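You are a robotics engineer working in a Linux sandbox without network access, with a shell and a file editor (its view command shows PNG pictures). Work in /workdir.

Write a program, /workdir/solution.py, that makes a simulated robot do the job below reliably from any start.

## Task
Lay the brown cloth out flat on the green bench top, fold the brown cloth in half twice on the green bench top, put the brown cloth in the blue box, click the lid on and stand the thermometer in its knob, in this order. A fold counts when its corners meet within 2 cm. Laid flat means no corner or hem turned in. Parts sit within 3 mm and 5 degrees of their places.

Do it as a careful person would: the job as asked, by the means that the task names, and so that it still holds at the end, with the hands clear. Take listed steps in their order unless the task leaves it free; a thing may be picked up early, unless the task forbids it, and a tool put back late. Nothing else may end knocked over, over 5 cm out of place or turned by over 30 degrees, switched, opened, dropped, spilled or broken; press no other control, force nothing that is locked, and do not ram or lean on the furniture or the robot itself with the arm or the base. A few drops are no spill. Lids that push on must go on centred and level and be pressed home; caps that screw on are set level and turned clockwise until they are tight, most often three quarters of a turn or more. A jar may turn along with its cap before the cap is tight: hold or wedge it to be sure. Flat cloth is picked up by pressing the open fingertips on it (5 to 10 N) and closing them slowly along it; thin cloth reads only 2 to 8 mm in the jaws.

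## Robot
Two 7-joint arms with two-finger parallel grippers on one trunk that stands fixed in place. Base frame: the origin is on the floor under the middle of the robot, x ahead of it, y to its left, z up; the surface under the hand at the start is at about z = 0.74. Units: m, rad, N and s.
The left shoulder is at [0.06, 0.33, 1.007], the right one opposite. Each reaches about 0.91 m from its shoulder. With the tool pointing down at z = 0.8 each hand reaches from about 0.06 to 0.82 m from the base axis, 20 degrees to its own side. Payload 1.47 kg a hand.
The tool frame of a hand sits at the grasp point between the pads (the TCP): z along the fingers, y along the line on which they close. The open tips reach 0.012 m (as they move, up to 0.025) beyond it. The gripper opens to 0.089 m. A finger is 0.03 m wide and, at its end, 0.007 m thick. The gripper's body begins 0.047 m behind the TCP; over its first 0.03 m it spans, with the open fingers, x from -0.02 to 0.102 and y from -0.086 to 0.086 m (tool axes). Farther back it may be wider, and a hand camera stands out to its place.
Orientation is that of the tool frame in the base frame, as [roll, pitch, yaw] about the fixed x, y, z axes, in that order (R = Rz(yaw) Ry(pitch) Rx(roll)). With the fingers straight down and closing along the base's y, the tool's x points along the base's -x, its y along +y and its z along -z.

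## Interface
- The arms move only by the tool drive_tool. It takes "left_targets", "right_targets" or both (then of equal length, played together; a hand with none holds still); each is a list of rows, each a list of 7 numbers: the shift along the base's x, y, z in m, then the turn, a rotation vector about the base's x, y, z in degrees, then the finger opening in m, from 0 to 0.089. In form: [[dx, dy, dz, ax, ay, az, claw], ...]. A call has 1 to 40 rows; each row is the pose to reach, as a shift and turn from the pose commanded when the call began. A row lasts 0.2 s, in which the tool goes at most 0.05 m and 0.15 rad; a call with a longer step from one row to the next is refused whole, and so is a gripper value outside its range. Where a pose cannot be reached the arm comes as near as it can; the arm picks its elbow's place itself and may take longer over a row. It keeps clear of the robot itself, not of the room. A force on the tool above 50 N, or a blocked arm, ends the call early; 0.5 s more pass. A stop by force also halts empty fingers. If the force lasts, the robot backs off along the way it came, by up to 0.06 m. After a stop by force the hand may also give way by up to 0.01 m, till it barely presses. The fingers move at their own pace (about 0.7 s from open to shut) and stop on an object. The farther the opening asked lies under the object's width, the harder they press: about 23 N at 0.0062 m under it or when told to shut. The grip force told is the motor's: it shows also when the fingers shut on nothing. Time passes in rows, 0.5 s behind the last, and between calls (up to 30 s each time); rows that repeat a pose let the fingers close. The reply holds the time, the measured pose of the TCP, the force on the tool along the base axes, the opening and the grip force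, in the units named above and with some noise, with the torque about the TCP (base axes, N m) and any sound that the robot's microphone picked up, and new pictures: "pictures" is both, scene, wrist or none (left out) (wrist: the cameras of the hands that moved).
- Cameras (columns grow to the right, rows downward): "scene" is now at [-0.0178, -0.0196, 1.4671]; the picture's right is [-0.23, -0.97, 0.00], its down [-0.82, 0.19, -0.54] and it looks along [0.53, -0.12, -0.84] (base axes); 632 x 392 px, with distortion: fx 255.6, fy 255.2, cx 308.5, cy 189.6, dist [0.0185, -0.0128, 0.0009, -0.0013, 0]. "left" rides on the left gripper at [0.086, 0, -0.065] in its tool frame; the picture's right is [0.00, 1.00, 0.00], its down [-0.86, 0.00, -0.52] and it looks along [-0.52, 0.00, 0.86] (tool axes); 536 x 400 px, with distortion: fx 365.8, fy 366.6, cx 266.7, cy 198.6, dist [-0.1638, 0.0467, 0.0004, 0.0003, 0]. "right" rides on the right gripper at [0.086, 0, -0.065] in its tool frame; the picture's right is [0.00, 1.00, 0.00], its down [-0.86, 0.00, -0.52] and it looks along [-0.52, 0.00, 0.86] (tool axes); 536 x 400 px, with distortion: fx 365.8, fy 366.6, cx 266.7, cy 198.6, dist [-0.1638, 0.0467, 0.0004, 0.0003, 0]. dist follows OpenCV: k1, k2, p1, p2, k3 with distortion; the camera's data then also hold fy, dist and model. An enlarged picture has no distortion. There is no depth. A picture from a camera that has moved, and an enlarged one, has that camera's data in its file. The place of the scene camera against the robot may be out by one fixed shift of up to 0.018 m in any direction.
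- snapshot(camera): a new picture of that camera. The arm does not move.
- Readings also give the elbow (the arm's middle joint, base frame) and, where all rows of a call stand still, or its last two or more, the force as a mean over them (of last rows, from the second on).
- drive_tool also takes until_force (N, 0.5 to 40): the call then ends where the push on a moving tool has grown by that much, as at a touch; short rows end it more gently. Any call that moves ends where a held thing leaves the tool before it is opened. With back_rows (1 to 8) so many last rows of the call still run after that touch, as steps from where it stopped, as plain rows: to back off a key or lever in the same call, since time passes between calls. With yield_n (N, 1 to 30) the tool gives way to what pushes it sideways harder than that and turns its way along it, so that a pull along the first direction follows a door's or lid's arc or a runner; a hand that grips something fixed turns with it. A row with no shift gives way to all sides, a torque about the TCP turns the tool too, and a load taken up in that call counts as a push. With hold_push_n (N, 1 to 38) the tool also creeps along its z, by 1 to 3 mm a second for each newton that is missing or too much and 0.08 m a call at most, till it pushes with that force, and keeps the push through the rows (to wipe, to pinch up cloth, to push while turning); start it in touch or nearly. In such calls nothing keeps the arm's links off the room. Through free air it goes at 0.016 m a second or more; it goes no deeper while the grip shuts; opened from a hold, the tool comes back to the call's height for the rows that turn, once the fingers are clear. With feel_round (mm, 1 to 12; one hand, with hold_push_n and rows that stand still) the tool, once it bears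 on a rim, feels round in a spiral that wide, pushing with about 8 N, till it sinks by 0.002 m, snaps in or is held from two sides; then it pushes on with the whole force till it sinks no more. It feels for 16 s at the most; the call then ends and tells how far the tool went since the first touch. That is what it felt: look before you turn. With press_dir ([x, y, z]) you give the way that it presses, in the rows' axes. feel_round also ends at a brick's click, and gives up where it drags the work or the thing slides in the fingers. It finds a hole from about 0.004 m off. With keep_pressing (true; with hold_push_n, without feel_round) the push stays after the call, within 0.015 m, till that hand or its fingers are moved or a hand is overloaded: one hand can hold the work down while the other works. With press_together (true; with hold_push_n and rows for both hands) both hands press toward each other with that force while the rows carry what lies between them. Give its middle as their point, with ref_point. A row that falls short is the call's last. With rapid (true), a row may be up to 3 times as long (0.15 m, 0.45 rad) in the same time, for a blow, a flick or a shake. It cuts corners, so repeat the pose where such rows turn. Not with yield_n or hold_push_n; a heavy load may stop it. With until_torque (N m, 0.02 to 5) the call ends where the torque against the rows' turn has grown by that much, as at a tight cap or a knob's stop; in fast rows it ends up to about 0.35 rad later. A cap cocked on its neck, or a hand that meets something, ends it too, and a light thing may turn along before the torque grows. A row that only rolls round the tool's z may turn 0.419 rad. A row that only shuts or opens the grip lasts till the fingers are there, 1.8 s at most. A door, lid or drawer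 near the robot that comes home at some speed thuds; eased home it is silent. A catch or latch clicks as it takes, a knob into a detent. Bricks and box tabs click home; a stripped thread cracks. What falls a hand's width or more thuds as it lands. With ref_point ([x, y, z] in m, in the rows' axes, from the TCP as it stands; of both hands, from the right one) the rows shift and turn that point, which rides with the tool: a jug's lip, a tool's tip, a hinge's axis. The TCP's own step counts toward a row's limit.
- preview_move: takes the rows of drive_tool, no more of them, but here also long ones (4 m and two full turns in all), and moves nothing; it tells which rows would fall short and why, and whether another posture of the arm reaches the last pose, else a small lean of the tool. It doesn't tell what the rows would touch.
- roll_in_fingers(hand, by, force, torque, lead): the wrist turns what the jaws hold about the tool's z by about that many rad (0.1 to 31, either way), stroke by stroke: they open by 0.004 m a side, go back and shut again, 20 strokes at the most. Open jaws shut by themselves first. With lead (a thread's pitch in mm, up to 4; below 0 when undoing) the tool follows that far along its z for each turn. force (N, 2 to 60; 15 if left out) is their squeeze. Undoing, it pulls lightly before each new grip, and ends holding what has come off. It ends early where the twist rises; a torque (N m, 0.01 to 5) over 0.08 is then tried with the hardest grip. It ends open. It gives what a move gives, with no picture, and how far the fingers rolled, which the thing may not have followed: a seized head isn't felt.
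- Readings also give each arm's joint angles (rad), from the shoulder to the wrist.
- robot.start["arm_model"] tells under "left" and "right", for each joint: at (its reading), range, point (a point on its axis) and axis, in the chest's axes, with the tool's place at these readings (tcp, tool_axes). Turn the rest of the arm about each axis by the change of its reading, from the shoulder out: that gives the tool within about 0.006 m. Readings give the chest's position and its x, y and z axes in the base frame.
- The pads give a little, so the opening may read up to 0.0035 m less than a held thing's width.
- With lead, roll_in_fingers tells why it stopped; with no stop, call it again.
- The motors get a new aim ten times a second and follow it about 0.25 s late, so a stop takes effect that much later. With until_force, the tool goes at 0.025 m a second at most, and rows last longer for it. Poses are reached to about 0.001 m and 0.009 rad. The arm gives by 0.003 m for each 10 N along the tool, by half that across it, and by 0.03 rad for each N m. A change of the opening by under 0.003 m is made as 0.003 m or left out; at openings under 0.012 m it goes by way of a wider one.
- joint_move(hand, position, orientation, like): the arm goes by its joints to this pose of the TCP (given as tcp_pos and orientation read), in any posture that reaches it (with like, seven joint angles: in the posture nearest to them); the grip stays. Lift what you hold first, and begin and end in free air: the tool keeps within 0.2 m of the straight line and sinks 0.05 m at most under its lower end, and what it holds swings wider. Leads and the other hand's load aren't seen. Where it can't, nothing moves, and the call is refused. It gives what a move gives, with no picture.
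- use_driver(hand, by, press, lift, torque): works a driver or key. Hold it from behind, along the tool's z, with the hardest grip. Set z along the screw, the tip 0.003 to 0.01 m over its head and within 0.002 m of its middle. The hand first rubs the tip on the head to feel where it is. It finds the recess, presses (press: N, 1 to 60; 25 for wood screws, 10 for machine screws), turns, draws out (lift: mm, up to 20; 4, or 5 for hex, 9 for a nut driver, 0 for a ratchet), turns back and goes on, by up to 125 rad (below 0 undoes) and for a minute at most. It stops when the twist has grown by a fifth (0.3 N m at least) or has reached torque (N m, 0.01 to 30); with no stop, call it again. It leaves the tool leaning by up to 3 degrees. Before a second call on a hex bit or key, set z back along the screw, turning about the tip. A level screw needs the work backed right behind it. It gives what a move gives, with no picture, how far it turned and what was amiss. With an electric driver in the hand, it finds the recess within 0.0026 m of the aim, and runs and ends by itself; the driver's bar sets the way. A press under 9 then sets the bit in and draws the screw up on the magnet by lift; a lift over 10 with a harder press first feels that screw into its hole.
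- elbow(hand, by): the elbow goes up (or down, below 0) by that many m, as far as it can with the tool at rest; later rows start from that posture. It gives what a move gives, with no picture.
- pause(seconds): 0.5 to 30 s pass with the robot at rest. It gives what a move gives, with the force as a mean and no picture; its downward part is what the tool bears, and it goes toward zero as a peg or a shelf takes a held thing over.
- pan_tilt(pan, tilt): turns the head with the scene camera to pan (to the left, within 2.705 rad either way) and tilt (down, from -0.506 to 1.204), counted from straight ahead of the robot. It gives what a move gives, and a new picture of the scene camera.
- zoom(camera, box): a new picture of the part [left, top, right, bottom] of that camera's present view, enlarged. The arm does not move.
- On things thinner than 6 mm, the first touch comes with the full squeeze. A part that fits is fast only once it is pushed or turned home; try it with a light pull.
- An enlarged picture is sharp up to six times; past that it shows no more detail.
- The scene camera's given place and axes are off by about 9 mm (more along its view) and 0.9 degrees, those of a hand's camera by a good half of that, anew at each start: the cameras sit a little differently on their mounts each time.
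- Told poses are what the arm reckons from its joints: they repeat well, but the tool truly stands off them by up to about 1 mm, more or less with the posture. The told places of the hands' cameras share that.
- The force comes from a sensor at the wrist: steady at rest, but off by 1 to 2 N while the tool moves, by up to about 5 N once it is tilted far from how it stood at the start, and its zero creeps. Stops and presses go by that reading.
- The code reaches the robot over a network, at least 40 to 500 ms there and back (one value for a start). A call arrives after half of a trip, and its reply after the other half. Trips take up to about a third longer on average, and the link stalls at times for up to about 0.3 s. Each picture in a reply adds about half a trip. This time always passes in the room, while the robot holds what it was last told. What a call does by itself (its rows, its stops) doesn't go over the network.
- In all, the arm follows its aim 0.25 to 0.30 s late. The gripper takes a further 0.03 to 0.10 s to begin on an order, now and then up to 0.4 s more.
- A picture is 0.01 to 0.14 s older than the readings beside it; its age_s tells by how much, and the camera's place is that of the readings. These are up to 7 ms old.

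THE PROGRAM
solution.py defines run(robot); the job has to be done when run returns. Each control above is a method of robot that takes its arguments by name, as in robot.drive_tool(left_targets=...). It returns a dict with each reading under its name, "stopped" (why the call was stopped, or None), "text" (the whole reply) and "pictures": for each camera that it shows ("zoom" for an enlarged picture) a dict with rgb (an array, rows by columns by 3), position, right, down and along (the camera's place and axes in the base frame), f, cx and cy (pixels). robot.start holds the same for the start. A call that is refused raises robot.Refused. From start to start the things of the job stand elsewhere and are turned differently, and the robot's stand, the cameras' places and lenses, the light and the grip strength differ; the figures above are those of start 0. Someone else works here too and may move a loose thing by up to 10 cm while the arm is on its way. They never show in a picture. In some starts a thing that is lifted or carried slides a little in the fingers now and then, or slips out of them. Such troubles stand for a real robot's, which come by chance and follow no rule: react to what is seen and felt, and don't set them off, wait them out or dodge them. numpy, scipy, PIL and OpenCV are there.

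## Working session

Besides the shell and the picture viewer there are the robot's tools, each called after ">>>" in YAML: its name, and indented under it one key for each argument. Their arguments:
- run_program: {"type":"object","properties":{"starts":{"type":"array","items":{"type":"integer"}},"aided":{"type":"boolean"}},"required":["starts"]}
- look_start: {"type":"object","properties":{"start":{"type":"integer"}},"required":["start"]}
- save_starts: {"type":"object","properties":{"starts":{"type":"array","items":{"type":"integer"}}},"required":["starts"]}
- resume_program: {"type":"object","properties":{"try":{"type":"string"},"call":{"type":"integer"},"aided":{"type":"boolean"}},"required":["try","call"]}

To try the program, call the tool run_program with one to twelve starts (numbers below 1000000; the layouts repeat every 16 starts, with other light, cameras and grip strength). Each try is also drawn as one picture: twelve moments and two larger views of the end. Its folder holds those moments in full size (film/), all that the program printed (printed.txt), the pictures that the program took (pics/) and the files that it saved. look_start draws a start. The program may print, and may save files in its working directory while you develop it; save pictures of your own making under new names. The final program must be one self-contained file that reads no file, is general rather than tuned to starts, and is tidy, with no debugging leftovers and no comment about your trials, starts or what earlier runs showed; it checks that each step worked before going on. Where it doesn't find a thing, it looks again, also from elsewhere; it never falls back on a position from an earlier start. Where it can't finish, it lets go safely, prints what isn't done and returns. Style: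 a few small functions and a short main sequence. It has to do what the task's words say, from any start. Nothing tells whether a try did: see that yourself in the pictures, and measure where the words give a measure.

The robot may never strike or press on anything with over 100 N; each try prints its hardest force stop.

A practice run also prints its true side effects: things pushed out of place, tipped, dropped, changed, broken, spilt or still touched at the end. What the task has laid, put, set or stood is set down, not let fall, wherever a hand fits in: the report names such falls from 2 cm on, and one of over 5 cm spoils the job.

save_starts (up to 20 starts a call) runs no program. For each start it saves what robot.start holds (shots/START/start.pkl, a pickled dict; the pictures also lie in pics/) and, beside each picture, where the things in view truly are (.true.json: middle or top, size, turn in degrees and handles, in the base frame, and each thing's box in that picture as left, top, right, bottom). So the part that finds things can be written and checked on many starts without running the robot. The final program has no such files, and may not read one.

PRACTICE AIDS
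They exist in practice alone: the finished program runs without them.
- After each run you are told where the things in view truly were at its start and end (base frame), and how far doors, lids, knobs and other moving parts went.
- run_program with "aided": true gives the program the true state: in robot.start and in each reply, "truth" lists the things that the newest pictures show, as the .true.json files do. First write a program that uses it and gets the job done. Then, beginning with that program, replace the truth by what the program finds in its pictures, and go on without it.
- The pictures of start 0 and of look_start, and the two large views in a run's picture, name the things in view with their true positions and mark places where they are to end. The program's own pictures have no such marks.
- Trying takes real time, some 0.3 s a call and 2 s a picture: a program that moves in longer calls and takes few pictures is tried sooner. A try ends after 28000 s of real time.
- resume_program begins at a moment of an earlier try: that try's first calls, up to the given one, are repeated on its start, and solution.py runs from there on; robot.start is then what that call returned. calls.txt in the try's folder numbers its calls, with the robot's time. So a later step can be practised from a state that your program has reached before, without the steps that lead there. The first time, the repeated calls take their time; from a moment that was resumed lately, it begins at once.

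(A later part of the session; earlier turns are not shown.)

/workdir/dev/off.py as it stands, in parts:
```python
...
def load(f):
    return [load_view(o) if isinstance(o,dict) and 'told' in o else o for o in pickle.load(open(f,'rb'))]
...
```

```bash
cd /workdir && cat dev/lid.py dev/thermo.py; cat dev/e12.py dev/e11.py dev/e10.py
```

```text
# ------------------------------------------------------------------ taking and setting down rigid things

def look_from(rig, hand, pose):
    rig.go({hand: pose}, rest=2, pictures="wrist")
    return View(rig.last["pictures"][hand], hand, rig.mounts[hand])


def carried(pose, place, goal, turn=0.0):
    """The pose that brings a thing held at this place to the goal, turned about the vertical."""
    spin = Rot.from_euler("z", turn, degrees=True)
    return Pose(at(goal, 0) + spin.apply(pose.pos - at(place, 0)), pose.yaw + turn,
                spin.apply(at(pose.lean, 0))[:2], pose.grip)


def shut_on(rig, hand, pose, width):
    rig.go({hand: pose.but(grip=0.0)}, rest=1)
    if abs(rig.width(hand) + 0.001 - width) > 0.004:
        raise Failed("the %s hand did not get hold" % hand)
    return pose.but(grip=0.0)


def seize(rig, hand, grip, shift_seen, width):
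    """Takes a last look from just above the grip, comes down by feel and shuts; gives the holding pose."""
    rig.go({hand: above(hand, grip)}, step=0.048)
    shift = shift_seen(look_from(rig, hand, grip.moved(0.05 * UP)))
    if np.linalg.norm(shift) > 0.007:
        raise Failed("the thing to be taken has moved")
    grip = grip.moved(at(shift, 0))
    rig.go({hand: [grip.moved(0.04 * UP), grip]}, step=0.01, until_force=5)
    return shut_on(rig, hand, grip, width)


def set_down(rig, hand, pose, opening):
    """Lowers what the hand holds till it touches, near this pose, and opens the fingers."""
    rig.go({hand: pose.moved(0.014 * UP)}, step=0.02)
    rig.move({hand: pose.moved(-0.006 * UP)}, step=0.002, until_force=2.5)
    rig.go({hand: rig.pose(hand).but(grip=opening)}, rest=1)


def withdraw(rig, hand):
    rig.go({hand: rig.pose(hand).moved(0.07 * UP)}, step=0.025)


def push_down(rig, force, rows=8, **options):
    """Presses with the right hand where it stands; gives the height of its TCP afterwards."""
    rig.call("drive_tool", right_targets=[[0.0] * 7] * rows, hold_push_n=force, **options)
    return rig.pose("right").pos[2]


# ------------------------------------------------------------------ the lid

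KNOB = 0.032
SEATED = BENCH + BOX_RIM - LID_PLUG      # the height of the lid's foot on the closed box


def see_knob(view, place, foot=BENCH):
    """Where the knob of a lid whose foot is at this height stands in a hand's picture."""
    knob = lambda p: rings(at(p, foot), [(LID_PLATE, KNOB / 2), (LID_HEIGHT - 0.0005, KNOB / 2)])
    near = view.region(slab(np.r_[place[:2], 0], 0.08, foot, foot + LID_HEIGHT))
    points = edge_points(view, largest(view.mask("blue") & near, 400, "knob"), (-1, 0, 0.3))
    found, misfit = fit_shape(knob, [(view, points)], place)
    dbg("   KNOB", found[:2], "%.2f" % misfit, dbg_true("lid"))  #DBG
    if misfit > 2.6:
        raise Failed("the knob does not look as it should")
    return found[:2]


def take_lid(rig, world, hand):
    """Grips the knob square to the lid's edges, leaning about the closing line if the reach calls for it."""
    tips = at(world.lid, BENCH + LID_PLATE + 0.004)
    lean = 1.3 * np.linalg.norm(reach_lean(hand, tips))
    yaw = wrist_yaw(hand, heading(tips[:2] - SHOULDER[hand]) + 180) if lean else 110 * SIDE[hand]
    yaw += wrapped(world.lid[2] - yaw, 90)
    grip = leaning(tips + (0.012 + 0.015 * np.sin(np.radians(lean))) * UP, yaw, lean, 0.06, 0.01)
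    return seize(rig, hand, grip, lambda view: see_knob(view, world.lid) - world.lid[:2], KNOB)


def shift_lid(rig, world, place):
    """Carries the lid low over the bench with the left hand and sets it down at a new place."""
    swept = np.vstack([solid("lid", p) for p in (world.lid, place)])
    lift = UP * (0.016 if all(gap(swept, o) > 0.02 for o in small_things(rig, world)) else 0.06)
    grip = take_lid(rig, world, "left")
    goal = carried(grip, world.lid, place, wrapped(place[2] - world.lid[2], 90))
    rig.go({"left": [grip.moved(lift), goal.moved(lift)]}, step=0.03)
    set_down(rig, "left", goal, 0.06)
    withdraw(rig, "left")
    rig.park("left")
    locate(rig, world, "lid")


def lid_askew(rig, world, foot):
    """By how many degrees the lid, held over the box, is turned against it in the scene camera."""
    view = rig.zoom(rig.look("scene"), solid("lid", world.box, 0.04, foot))
    contour = largest(view.mask("white") & view.region(solid("lid", world.box, 0.03, foot)), 400, "lid")
    place, misfit = fit_shape(lambda p: solid("lid", p, 0, foot), [(view, edge_points(view, contour, (1, 0, 0), "green"))],
                              world.box, [world.box[2]])
    dbg("   ASKEW", place - world.box, "%.2f" % misfit, dbg_true("lid"), dbg_true("box")); dbg_save("askew", [view])  #DBG
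    return wrapped(place[2] - world.box[2], 90) if misfit < 2.6 else 0.0


def click_home(rig, seat):
    """Lowers the lid on the box and presses it; feels round first if it stays on the rim. Tells whether it clicked."""
    heard = len(rig.sounds)
    rig.move({"right": seat.moved(-0.003 * UP)}, step=0.002, until_force=5)
    if push_down(rig, 10, 4) > seat.pos[2] + 0.006:
        push_down(rig, 12, 2, feel_round=6)
    for force in (28, 38):
        depth = seat.pos[2] - push_down(rig, force)
        dbg("   pressed", depth, dbg_true("lid"), dbg_true("box"), rig.sounds[heard:])  #DBG
        if any("snap" in sound or "click" in sound for sound in rig.sounds[heard:]):
            return True
    return False


def close_box(rig, world):
    """Brings the lid within the right hand's reach, sets it on the box and presses it home."""
    locate(rig, world, "box")
    locate(rig, world, "lid")
    if stretch_of("right", world.lid) > 0.68:
        shift_lid(rig, world, np.r_[world.middle - [0, 0.03], world.box[2]])
    grip = take_lid(rig, world, "right")
    seat = carried(grip, grip.pos, world.box, wrapped(world.box[2] - world.lid[2], 90)).moved((SEATED - BENCH) * UP)
    over = seat.moved(0.025 * UP)
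    rig.go({"right": [grip.but(pos=at(grip.pos, over.pos[2])), over]}, rest=1)
    for _ in range(2):
        askew = lid_askew(rig, world, SEATED + 0.025)
        seat.yaw -= askew * (abs(askew) > 0.7)
        rig.go({"right": seat.moved(0.02 * UP)})
        if click_home(rig, seat):
            rig.go({"right": rig.pose("right").but(grip=0.06)}, rest=1)
            withdraw(rig, "right")
            world.lid = world.box
            return
        rig.go({"right": seat.moved(0.025 * UP)}, step=0.01, rest=1)
    rig.go({"right": grip.but(pos=at(grip.pos, over.pos[2]))})
    set_down(rig, "right", grip, 0.06)
    raise Failed("the lid does not click on")

# ------------------------------------------------------------------ the thermometer

DIAL, STEM_END = 0.04, 0.033      # the dial's width; from the dial's middle to the stem's end
FACE = [(-0.0065, 0.0194)]
BACK = [(0.0065, 0.02), (STEM_END, 0.002)]
FLANK = [(-0.007, 0.0188), (0.007, 0.018), (STEM_END, 0.002)]     # its sides mirror the bench and look narrower
# For each tilt of the stem from straight down in which it can rest: the height of the dial's middle, and what shows.
RESTS = {0: (STEM_END, FACE), 57: (0.0206, FLANK), 90: (0.02, FLANK), 180: (0.007, BACK)}


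def stem_frame(tilt, way):
    return Rot.from_euler("yz", [180 - tilt, way], degrees=True)


def strange(view, world, near=None, within=0.0):
    """The mask of what is on the bench besides cloth, box, lid and stand."""
    stand = np.vstack([solid("stand", world.stand, 0.004), rings(at(world.stand, BENCH), [(0.036, 0.016)])])
    mask = bench_mask(view, world, near, within) & ~view.mask("green") & ~grown(view.mask("brown"), 2)
    for points, bright in ((stand, view.mask("white")), (solid("box", world.box, 0.012), False),
                           (solid("lid", world.lid, 0.006), False)):
        if near is None or gap(points, near) < within + 0.05:
            mask &= ~view.region(points) | bright
    return grown(grown(mask & (view.bright > 0.45), -1), 1)


def spot_thermometer(scene, world):
    for contour in blobs(strange(scene, world), 12):
        middle, radius = cv2.minEnclosingCircle(np.float32(scene.on_plane(contour, BENCH + 0.025)))
        if 0.012 < radius < 0.05:
            return np.array(middle)
    raise Failed("the thermometer is not in view")


def hull_points(view, mask):
    hull = cv2.convexHull(largest(mask, 400, "thermometer"))
    return view.flat(blobs(cv2.fillConvexPoly(np.zeros(mask.shape, np.uint8), hull, 1))[0][::3])


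def see_thermometer(views, world, near, tilts=RESTS):
    """How the thermometer rests in a hand's pictures: the dial's middle, the stem's tilt and the way it points."""
    masks = [strange(view, world, near, 0.07) for view in views]
    whites = [grown(grown(mask & view.mask("white"), -2), 2) for view, mask in zip(views, masks)]
    fits = []
    for tilt in (t for t in tilts if t or all(blobs(white, 400) for white in whites)):
        height, profile = RESTS[tilt]
        sightings = [(view, hull_points(view, mask)) for view, mask in zip(views, masks if tilt else whites)]
        guess = views[0].on_plane(largest(masks[0], 400, "thermometer"), BENCH + height).mean(0)
        for foot in [BENCH] + [BENCH + SOLIDS["stand"][2]] * bool(gap(guess, solid("stand", world.stand)) < 0.01):
            place, misfit = fit_shape(lambda p: rings(at(p, foot + height), profile, stem_frame(tilt, p[2])),
                                      sightings, guess, range(0, 360, 45 if tilt % 180 else 360), noise=2.0)
            fits.append(SimpleNamespace(middle=at(place, foot + height), tilt=tilt, way=place[2], misfit=misfit))
    best = min(fits, key=lambda fit: fit.misfit, default=None)
    if best: dbg("   TH", best.middle, best.tilt, int(best.way), [(f.tilt, round(float(f.misfit), 2)) for f in fits], dbg_true("thermometer"))  #DBG
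    if not best or best.misfit > 2.6:
        raise Failed("the thermometer does not look as it should")
    return best


def small_things(rig, world):
    """The outlines of the stand and the thermometer."""
    locate(rig, world, "stand")
    world.thermometer = search(rig, lambda scene: spot_thermometer(scene, world))
    return solid("stand", world.stand), rings(at(world.thermometer, BENCH), [(0, 0.03)])


def find_thermometer(rig, world, hand=None):
    """Looks at the thermometer from two sides with the hand that is to take it."""
    near = search(rig, lambda scene: spot_thermometer(scene, world))
    hand = hand or ("right" if stretch_of("right", near) < 0.68 and near[1] < world.middle[1] + 0.1 else "left")
    views = [look_from(rig, hand, eye_pose(hand, at(near, BENCH + 0.03), 0.2, yaw * SIDE[hand])) for yaw in (45, 165)]
    dbg_save("th", views)  #DBG
    return hand, see_thermometer(views, world, near)


def dial_depth(tilt):
    """How far beyond the TCP the dial's middle is taken."""
    return 0.0215 if tilt == 180 else 0.009


def take_thermometer(rig, world, hand, seen, lean=0):
    """Grips the dial by its rim, the hand turned to where it has room, the camera over the face if it lies askew."""
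    post, knob = (rings(at(p, 0), [(0, KNOB / 2)]) for p in (world.stand, world.lid))

    def cost(grip):
        fingers, body = slab(np.r_[seen.middle[:2], grip.yaw], (0.03, 0.085), 0), footprint(grip)
        pairs = [(fingers, post), (body, solid("box", world.box, 0.005))]
        pairs += [(fingers, solid("stand", world.stand)), (fingers, solid("lid", world.lid))] * (seen.tilt > 0)
        pairs += [(body, post), (body, knob)] * bool(lean)
        twist = abs(grip.yaw - 170 * SIDE[hand])
        return (sum(max(0, 0.008 - gap(*pair)) for pair in pairs) * 1000 + max(0, twist - 125)
                + (abs(wrapped(grip.yaw - seen.way)) if seen.tilt % 180 else twist) / 180)

    yaws = (seen.way, seen.way + 180) if seen.tilt % 180 else range(0, 360, 10)
    depth = dial_depth(seen.tilt) - 0.012 * np.sin(np.radians(-lean))
    grip = min((leaning(seen.middle, wrist_yaw(hand, yaw), lean, 0.062, depth) for yaw in yaws), key=cost)
    shift = lambda view: see_thermometer([view], world, seen.middle, [seen.tilt]).middle[:2] - seen.middle[:2]
    return seize(rig, hand, grip, shift, DIAL)


def move_thermometer(rig, world, hand, seen, place, upright):
    """Carries the thermometer to a free place; if asked, tips it there toward standing on its stem."""
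    lean = -20 if upright and seen.tilt == 180 else 0
    grip = take_thermometer(rig, world, hand, seen, lean)
    depth = (seen.middle - grip.pos) @ grip.rot.apply(UP)
    upright = upright and (seen.tilt % 180 == 0 or abs(wrapped(grip.yaw - seen.way)) < 90)
    yaw = (168 if upright else 90) * SIDE[hand]
    pose = lambda tilt, lean, depth, grip=0.0: leaning(at(place, BENCH + RESTS[tilt][0]), yaw, lean, grip, depth)
    goal = pose(seen.tilt, lean, depth)
    rig.go({hand: [p.but(pos=at(p.pos, goal.pos[2] + 0.055)) for p in (grip, goal)]}, step=0.035)
    if upright and seen.tilt == 180:
        rig.go({hand: pose(90, 60, depth).moved(0.04 * UP)})
        set_down(rig, hand, pose(90, 60, depth), 0.047)
        rig.go({hand: [pose(90, angle, 0.012, 0.047) for angle in (45, 20, 0, -27)]})
        dbg(dbg_true("thermometer"))  #DBG
        rig.go({hand: shut_on(rig, hand, pose(90, -27, 0.012), DIAL).moved(0.035 * UP)}, step=0.02)
        goal = pose(0, 63, 0.012)
    elif upright:
        goal = pose(57, 33, depth) if seen.tilt == 90 else pose(0, seen.tilt, depth)
    rig.go({hand: goal.moved(0.03 * UP)})
    set_down(rig, hand, goal, 0.062)
    withdraw(rig, hand)
    rig.park(hand)


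def covered(view, place):
    """Whether something hides the top of the knob on the closed box."""
    return view.mask("blue")[view.region(rings(at(place, SEATED + LID_HEIGHT), [(0, 0.006)]))].mean() < 0.5


def feed_stem(rig, world, grip):
    """Takes the upright thermometer over the box and feeds its stem into the knob; tells whether it went in."""
    over = lambda place: grip.but(pos=at(place, grip.pos[2] + SEATED - BENCH + LID_HEIGHT))
    aside = over(world.box[:2] + 0.05 * direction(grip.yaw)).moved(0.02 * UP)
    rig.go({"right": grip.but(pos=at(grip.pos, aside.pos[2]))})
    world.lid = np.r_[see_knob(look_from(rig, "right", aside), world.box, SEATED), world.box[2]]
    touch = over(world.lid)
    for _ in range(2):
        rig.go({"right": touch.moved(0.014 * UP)}, step=0.015)
        rig.move({"right": touch.moved(-0.028 * UP)}, step=0.003, until_force=4)
        if push_down(rig, 8, 6) > touch.pos[2] - 0.012:
            push_down(rig, 10, 2, feel_round=6)
        sunk = touch.pos[2] - push_down(rig, 12, 5)
        dbg("   sunk", sunk, dbg_true("thermometer"), dbg_true("lid"))  #DBG
        if sunk > 0.012:
            return True
    return False


def stand_in_knob(rig, world):
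    """Stands the thermometer up within the right hand's reach, takes it by the dial and sets it into the knob."""
    for _ in range(4):
        hand, seen = find_thermometer(rig, world)
        if hand == "right" and seen.tilt == 0:
            break
        move_thermometer(rig, world, hand, seen, world.middle, upright=True)
    else:
        raise Failed("the thermometer does not stay upright")
    grip = take_thermometer(rig, world, "right", seen)
    if not feed_stem(rig, world, grip):
        rig.go({"right": [p.but(pos=at(p.pos, 0.95)) for p in (rig.pose("right"), grip)]}, step=0.025)
        set_down(rig, "right", grip, 0.062)
        raise Failed("the stem does not find the bore")
    rig.go({"right": rig.pose("right").but(grip=0.062)}, rest=1)
    withdraw(rig, "right")
    if not covered(look_from(rig, "right", eye_pose("right", at(world.lid, SEATED + LID_HEIGHT), 0.2, grip.yaw)), world.lid):
        raise Failed("the thermometer did not stay in the knob")


P=dict(lid_off=np.zeros(3),pics=False)
def dump_cloth(rig,world):
    cloth=see_cloth(rig,world); c=cloth.line.mean(0)
    nips={"right":nip(c,direction(0),0.06)}; aim(world,nips); hover(rig,nips)
    p=nips["right"].pose
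    rig.move({"right":p.moved([0,0,0.002])},until_force=6); rig.move({"right":rig.pose("right").but(grip=0.0)},rest=2)
    rig.move({"right":[p.but(pos=at(c,1.08),grip=0.0),p.but(pos=[0.13,-0.62,1.08],grip=0.0),p.but(pos=[0.13,-0.62,1.08])]},rest=2)
    rig.park()
def run(robot):
    rig=Rig(robot); dbg_truth(robot.start); world=SimpleNamespace()
    survey(rig,world)
    world.middle=np.array([max(0.35,world.bench[:,0].min()+0.035)+0.16, world.box[1]+0.111+0.09+0.16])
    dump_cloth(rig,world)
    dbg_state(rig,world); dbg('real',_time.time()-_T0)
    for step in (close_box,stand_in_knob):
        for k in range(2):
            try:
                step(rig,world); rig.park(); break
            except Failed as e:
                dbg('FAILED',e); rig.move({h:rig.pose(h).but(grip=0.07) for h in SIDE},rest=2); rig.park()
        dbg_state(rig,world); dbg('real',_time.time()-_T0)


P=dict(tilt=12,inset=0.001,bite4=0.024,tilt4=6,along=0.0,pics=True,clean=19,doubt=13,drag=0.10)
def run(robot):
    rig,world=dbg_resume(robot,__S__)
    cloth=see_cloth(rig,world)
    box_cloth(rig,world,cloth); rig.move({'right':rig.pose('right').but(pos=[0.45,-0.5,1.0])},step=0.048)
    cloth=see_cloth(rig,world)
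    print('real',_time.time()-_T0)


P=dict(strip=0.009,tilt=12,inset=0.001,bite4=0.04,pics=True,clean=19,doubt=13,drag=0.10)
def run(robot):
    rig,world=dbg_resume(robot,__S__)
    cloth=see_cloth(rig,world)
    for step in (first_fold,second_fold,box_cloth):
        step(rig,world,cloth); rig.park()
        cloth=see_cloth(rig,world)
        c=np.array(TRUTH['brown cloth']['own_corners'])
        if step!=first_fold and max(np.linalg.norm(a-b) for a in c for b in c)>0.035: break
    print('real',_time.time()-_T0)
```

```bash
cd /workdir && grep -n "def clear_lid" -A32 /tmp/dev_bak1/lid.py; grep -rn "heard" runs/021_*/log.txt | cut -c1-300 | head; cat lg.sh; cat tops.py; cat dev/off.py; cat dev/e9.py
```

```text
57:def clear_lid(rig, world):
58-    """Moves the lid aside if it lies where the cloth is to be spread."""
59-    needed = square(np.r_[world.cloth_place + [0.02, 0], 0], CLOTH + 0.12, 0)[:, :2]
60-    if gap(solid("lid", world.lid)[:, :2], needed) > 0:
61-        return
62-    obstacles = small_things(world, rig.look("scene"))
63-    options = []
64-    for dx, dy, yaw in itertools.product(np.arange(-0.12, 0.2, 0.02), np.arange(0, 0.36, 0.02),
65-                                         (world.lid[2], 90 * round(world.lid[2] / 90))):
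66-        place = np.r_[world.lid[:2] + [dx, dy], yaw]
67-        corners = solid("lid", place)[:, :2]
68-        if on_bench(world, corners, 0.005) and stretch_of("left", place) < 0.7:
69-            crowded = sum(max(0, 0.02 - gap(corners, o)) for o in obstacles) * 5 + max(0, 0.015 - gap(corners, needed))
70-            options.append((20 * crowded + np.hypot(dx, dy) + abs(yaw - world.lid[2]) / 1000, place))
71-    place = min(options, key=lambda o: o[0])[1]
72-    dbg("lid to", place, [o.mean(0) for o in obstacles])  #DBG
73-    shift_lid(rig, world, place, obstacles)
74-    rig.park("left")
75-    world.lid = locate(rig, world, "lid")[0]
76-
runs/021_start0/log.txt:96:[67] close_box  t=149.5 | r [0.4703, -0.4252, 0.871] y-56 l[0, 0] F[-14.5, 0.5, 27.5] w0.0308 heard: snap
runs/021_start15/log.txt:70:[51] close_box  t=116.1 | r [0.5197, -0.3747, 0.871] y-60 l[0, 0] F[-14.0, 3.5, 27.6] w0.0317 heard: snap
runs/021_start9/log.txt:84:[61] close_box  t=122.0 | r [0.4711, -0.2775, 0.8708] y-60 l[0, 0] F[-8.2, -1.9, 27.1] w0.0315 heard: snap
#!/bin/bash
# lg.sh run from to
awk -v a=$2 -v b=$3 'match($0,/^\[[0-9]+\]/){n=substr($0,2,RLENGTH-2)+0} n>=a&&n<=b' /workdir/runs/$1/log.txt | grep -v -e '^STATE' -e 'snapshot t=' -e 'zoom t=' | sed -e "s/the force on the tool changed by as much as was asked; the commanded pose now lies on the row's line, as far along as the tool got/FORCE/; s/out of reach, approached as far as the arm can/SHORT/; s/np.float64//g; s/array//g; s/, /,/g" | sed -e "s/hardest press of base.*//" | cut -c1-${4:-300}
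exec(open('/workdir/dev/off.py').read())
cols=int(sys.argv[1]); n=int(sys.argv[2]); T=[]
for d in sys.argv[3:]:
    fs=sorted(glob.glob(d+'/*_cloth.pkl')) if os.path.isdir(d) else [d]
    for f in fs:
        v,line,tr=load(f); c=(line.min(0)+line.max(0))/2; half=max(0.12,np.ptp(line,axis=0).max()/2+0.02)
        im=topdown(v,c,half,n)
        if tr:
            for P in tr['own_corners']:
                cv2.circle(im,(int((c[1]+half-P[1])/(2*half)*n),int((c[0]+half-P[0])/(2*half)*n)),2,(255,0,0),-1)
        cv2.putText(im,f.split('/')[-2].split('_',1)[1]+' '+f.split('/')[-1][:3]+(' %.2f'%tr['lies_open'] if tr else ''),(3,14),0,0.45,(255,255,0),1); T.append(im)
tile(T,cols)
# offline helpers
import pickle,glob,sys,os
for f in ('core','dbg','vision','outline','survey','cloth','lid','thermo'):
    if os.path.exists(f'/workdir/dev/{f}.py'): exec(open(f'/workdir/dev/{f}.py').read())
dbg=print
def load_view(d):
    p=dict(rgb=d['rgb'],position=d['told'][0],right=d['told'][1][:,0],down=d['told'][1][:,1],along=d['told'][1][:,2],f=d['lens'][0,0],fy=d['lens'][1,1],cx=d['lens'][0,2],cy=d['lens'][1,2],dist=d['dist'])
    v=View(p,d['camera']); v.pos,v.axes=d['pos'],d['axes']; return v
def load(f):
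    return [load_view(o) if isinstance(o,dict) and 'told' in o else o for o in pickle.load(open(f,'rb'))]
def tile(T,cols,out='/workdir/pics/a.png',size=None):
    if size: T=[cv2.resize(t,size,interpolation=cv2.INTER_AREA) for t in T]
    while len(T)%cols: T.append(np.zeros_like(T[0]))
    cv2.imwrite(out,np.vstack([np.hstack(T[i:i+cols]) for i in range(0,len(T),cols)])[...,::-1])
def topdown(v,c,half=0.2,n=360,z=0.742):
    g=np.linspace(half,-half,n); X,Y=np.meshgrid(g+c[0],g+c[1],indexing='ij')
    px=v.pixels(np.c_[X.ravel(),Y.ravel(),np.full(n*n,z)]).reshape(n,n,2).astype(np.float32)
    return cv2.remap(v.rgb,px[...,0],px[...,1],cv2.INTER_LINEAR)


P=dict(shift=0.012,bite=0.026,bite4=0.026,pics=False,clean=19,doubt=13,drag=0.10)
def iron(rig,strokes):
    poses={h:Pose(at(c-0.04*o,BENCH+TIP+0.005),wrist_yaw(h,wrapped(heading(o)+90-90*SIDE[h],180)+90*SIDE[h]),grip=0.0) for h,(c,o) in strokes.items()}
    rig.go({h:[above(h,p),p.moved([0,0,0.03])] for h,p in poses.items()})
    rig.go({h:[p,p.moved(at(0.03*strokes[h][1],-0.001))] for h,p in poses.items()},step=0.01)
    press(rig,{h:[(0,0,0)]*8 for h in poses},10)
    rig.go({h:rig.pose(h).moved([0,0,0.05]) for h in poses})
def resumed(robot):
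    P['pics']=True
    rig,world=dbg_resume(robot,__S__)
    cloth=see_cloth(rig,world)
    for near in (1,0):
        cs=sorted(sorted(cloth.corners,key=lambda c:c[0]*(1 if near else -1))[:2],key=lambda c:-c[1])
        iron(rig,{h:(c,unit(c-cloth.middle)) for h,c in zip(SIDE,cs)})
    rig.park(); cloth=see_cloth(rig,world)
    for step in (first_fold,second_fold,box_cloth):
        step(rig,world,cloth); rig.park()
        cloth=see_cloth(rig,world)
def run(robot):
    if robot.start['time_s']>0:
        resumed(robot); print('real',_T0,_time.time()); return
    rig=Rig(robot); dbg_truth(robot.start)
    for h in SIDE: rig.reset_posture(h)
    world=survey(rig)
    world.cloth_place=np.array([max(0.35,world.bench[:,0].min()+0.035)+0.16, world.box[1]+0.111+0.09+0.16])
    rig.park()
    clear_lid(rig,world)
    dbg_state(rig,world)
    avoid=[]
    for k in range(4):
        cloth=see_cloth(rig,world)
        if lies_flat(cloth) or k==3: break
        try:
            avoid=spread_once(rig,world,cloth,avoid)
        except Failed as e:
            dbg('FAILED',e); rig.move({h:rig.pose(h).but(grip=0.03) for h in SIDE},rest=2)
        rig.park()
    print('real',_T0,_time.time())
```

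```bash
cd /workdir && python3 - <<'E'
import json,glob
for s in range(16):
    f=glob.glob(f'shots/{s}/pics/*scene*.true.json')[0]
    d=json.load(open(f))
    d=d if isinstance(d,list) else d.get('things',d)
    if s==0: print(json.dumps(d)[:2500])
    o=f"{s:2d} "
    for t in d:
        c=t.get('centre') or t.get('top')
        o+=f"{t['name'][:9]}:{[round(v,2) for v in c[:2]] if c else None} "
    print(o)
E
ls runs/021_start0 runs/021_start0/pics | head -40; nproc
```

```text
[{"name": "brown cloth", "centre": [0.44, -0.105, 0.758], "corners": [[0.54, -0.074, 0.744], [0.345, 0.009, 0.742], [0.323, -0.166, 0.75], [0.497, -0.181, 0.773]], "top_z": 0.8, "own_corners": [[0.477, -0.031, 0.741], [0.545, -0.1, 0.742], [0.331, -0.171, 0.741], [0.345, 0.009, 0.742]], "lies_open": 0.33, "box": [274, 165, 334, 229]}, {"name": "green bench top", "top": [0.6, -0.1, 0.74], "size": [1.18, 0.68], "yaw": -90.0}, {"name": "blue box", "top": [0.47, -0.425, 0.798], "size": [0.212, 0.212], "yaw": -90.0}, {"name": "thermometer", "centre": [0.311, 0.16, 0.76], "size": [0.04, 0.04, 0.04], "yaw": 68.0, "tilt": 0, "foot_top_z": [0.74, 0.78], "box": [214, 234, 229, 249]}, {"name": "white lid", "centre": [0.599, 0.144, 0.76], "size": [0.23, 0.23, 0.04], "yaw": 70.0, "tilt": 0, "foot_top_z": [0.74, 0.78], "box": [181, 139, 263, 197]}, {"name": "blue box", "centre": [0.47, -0.425, 0.791], "size": [0.224, 0.224, 0.102], "yaw": -90.0, "tilt": 0, "foot_top_z": [0.74, 0.842], "box": [351, 120, 447, 200]}, {"name": "thermometer stand", "centre": [0.33, 0.225, 0.758], "size": [0.09, 0.07, 0.036], "yaw": -90.0, "tilt": 0, "foot_top_z": [0.74, 0.776], "box": [185, 229, 218, 258]}]
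 0 brown clo:[0.44, -0.1] green ben:[0.6, -0.1] blue box:[0.47, -0.42] thermomet:[0.31, 0.16] white lid:[0.6, 0.14] blue box:[0.47, -0.42] thermomet:[0.33, 0.23] 
 1 brown clo:[0.53, 0.07] green ben:[0.65, 0.05] blue box:[0.52, -0.28] thermomet:[0.43, 0.28] white lid:[0.71, 0.41] blue box:[0.52, -0.28] thermomet:[0.39, 0.38] 
 2 brown clo:[0.51, -0.01] green ben:[0.7, 0.05] blue box:[0.57, -0.28] thermomet:[0.54, 0.24] white lid:[0.76, 0.34] blue box:[0.57, -0.28] thermomet:[0.43, 0.38] 
 3 brown clo:[0.48, 0.02] green ben:[0.65, 0.05] blue box:[0.52, -0.28] thermomet:[0.42, 0.22] white lid:[0.71, 0.32] thermomet:[0.38, 0.38] blue box:[0.52, -0.28] 
 4 brown clo:[0.49, -0.03] green ben:[0.6, 0.0] blue box:[0.47, -0.33] thermomet:[0.3, 0.28] white lid:[0.59, 0.38] thermomet:[0.32, 0.32] blue box:[0.47, -0.33] 
 5 brown clo:[0.44, -0.04] green ben:[0.6, 0.0] blue box:[0.47, -0.33] thermomet:[0.33, 0.11] white lid:[0.54, 0.39] thermomet:[0.31, 0.22] blue box:[0.47, -0.33] 
 6 brown clo:[0.52, 0.08] green ben:[0.65, 0.05] blue box:[0.52, -0.28] thermomet:[0.49, 0.31] white lid:[0.77, 0.26] blue box:[0.52, -0.28] thermomet:[0.38, 0.38] 
 7 brown clo:[0.44, 0.07] green ben:[0.6, 0.05] blue box:[0.47, -0.28] thermomet:[0.29, 0.29] white lid:[0.65, 0.37] blue box:[0.47, -0.28] thermomet:[0.34, 0.38] 
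 8 brown clo:[0.4, 0.03] green ben:[0.55, 0.05] blue box:[0.42, -0.28] thermomet:[0.3, 0.47] white lid:[0.58, 0.38] blue box:[0.42, -0.28] thermomet:[0.28, 0.38] 
 9 brown clo:[0.43, 0.0] green ben:[0.6, 0.05] blue box:[0.47, -0.28] thermomet:[0.36, 0.39] white lid:[0.63, 0.29] blue box:[0.47, -0.28] thermomet:[0.37, 0.41] 
10 brown clo:[0.51, 0.05] green ben:[0.65, 0.05] blue box:[0.52, -0.28] thermomet:[0.45, 0.47] white lid:[0.7, 0.22] thermomet:[0.38, 0.38] blue box:[0.52, -0.28] 
11 brown clo:[0.58, 0.01] green ben:[0.7, 0.0] blue box:[0.57, -0.33] thermomet:[0.43, 0.18] white lid:[0.68, 0.34] blue box:[0.57, -0.33] thermomet:[0.43, 0.33] 
12 brown clo:[0.55, 0.03] green ben:[0.7, 0.05] blue box:[0.57, -0.28] thermomet:[0.48, 0.46] white lid:[0.76, 0.23] thermomet:[0.43, 0.38] blue box:[0.57, -0.28] 
13 brown clo:[0.41, 0.01] green ben:[0.55, 0.0] blue box:[0.42, -0.33] thermomet:[0.25, 0.18] white lid:[0.5, 0.33] blue box:[0.42, -0.33] thermomet:[0.28, 0.33] 
14 brown clo:[0.41, -0.05] green ben:[0.6, 0.0] blue box:[0.47, -0.33] thermomet:[0.37, 0.47] white lid:[0.6, 0.24] blue box:[0.47, -0.33] thermomet:[0.33, 0.33] 
15 brown clo:[0.51, -0.07] green ben:[0.65, -0.05] blue box:[0.52, -0.38] thermomet:[0.33, 0.33] white lid:[0.67, 0.25] blue box:[0.52, -0.38] 
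runs/021_start0:
001_cloth.pkl
002_box.pkl
003_lid.pkl
004_box.pkl
005_lid.pkl
006_th.pkl
007_th.pkl
008_th.pkl
009_th.pkl
calls.txt
film
film.png
log.txt
pics
printed.txt
solution.py

runs/021_start0/pics:
000_left.json
000_left.png
000_right.json
000_right.png
000_scene.json
000_scene.png
003_scene.json
003_scene.png
004_scene.json
004_scene.png
005_zoom.json
005_zoom.png
006_scene.json
006_scene.png
007_zoom.json
007_zoom.png
008_left.json
008_left.png
008_right.json
008_right.png
009_left.json
2
```

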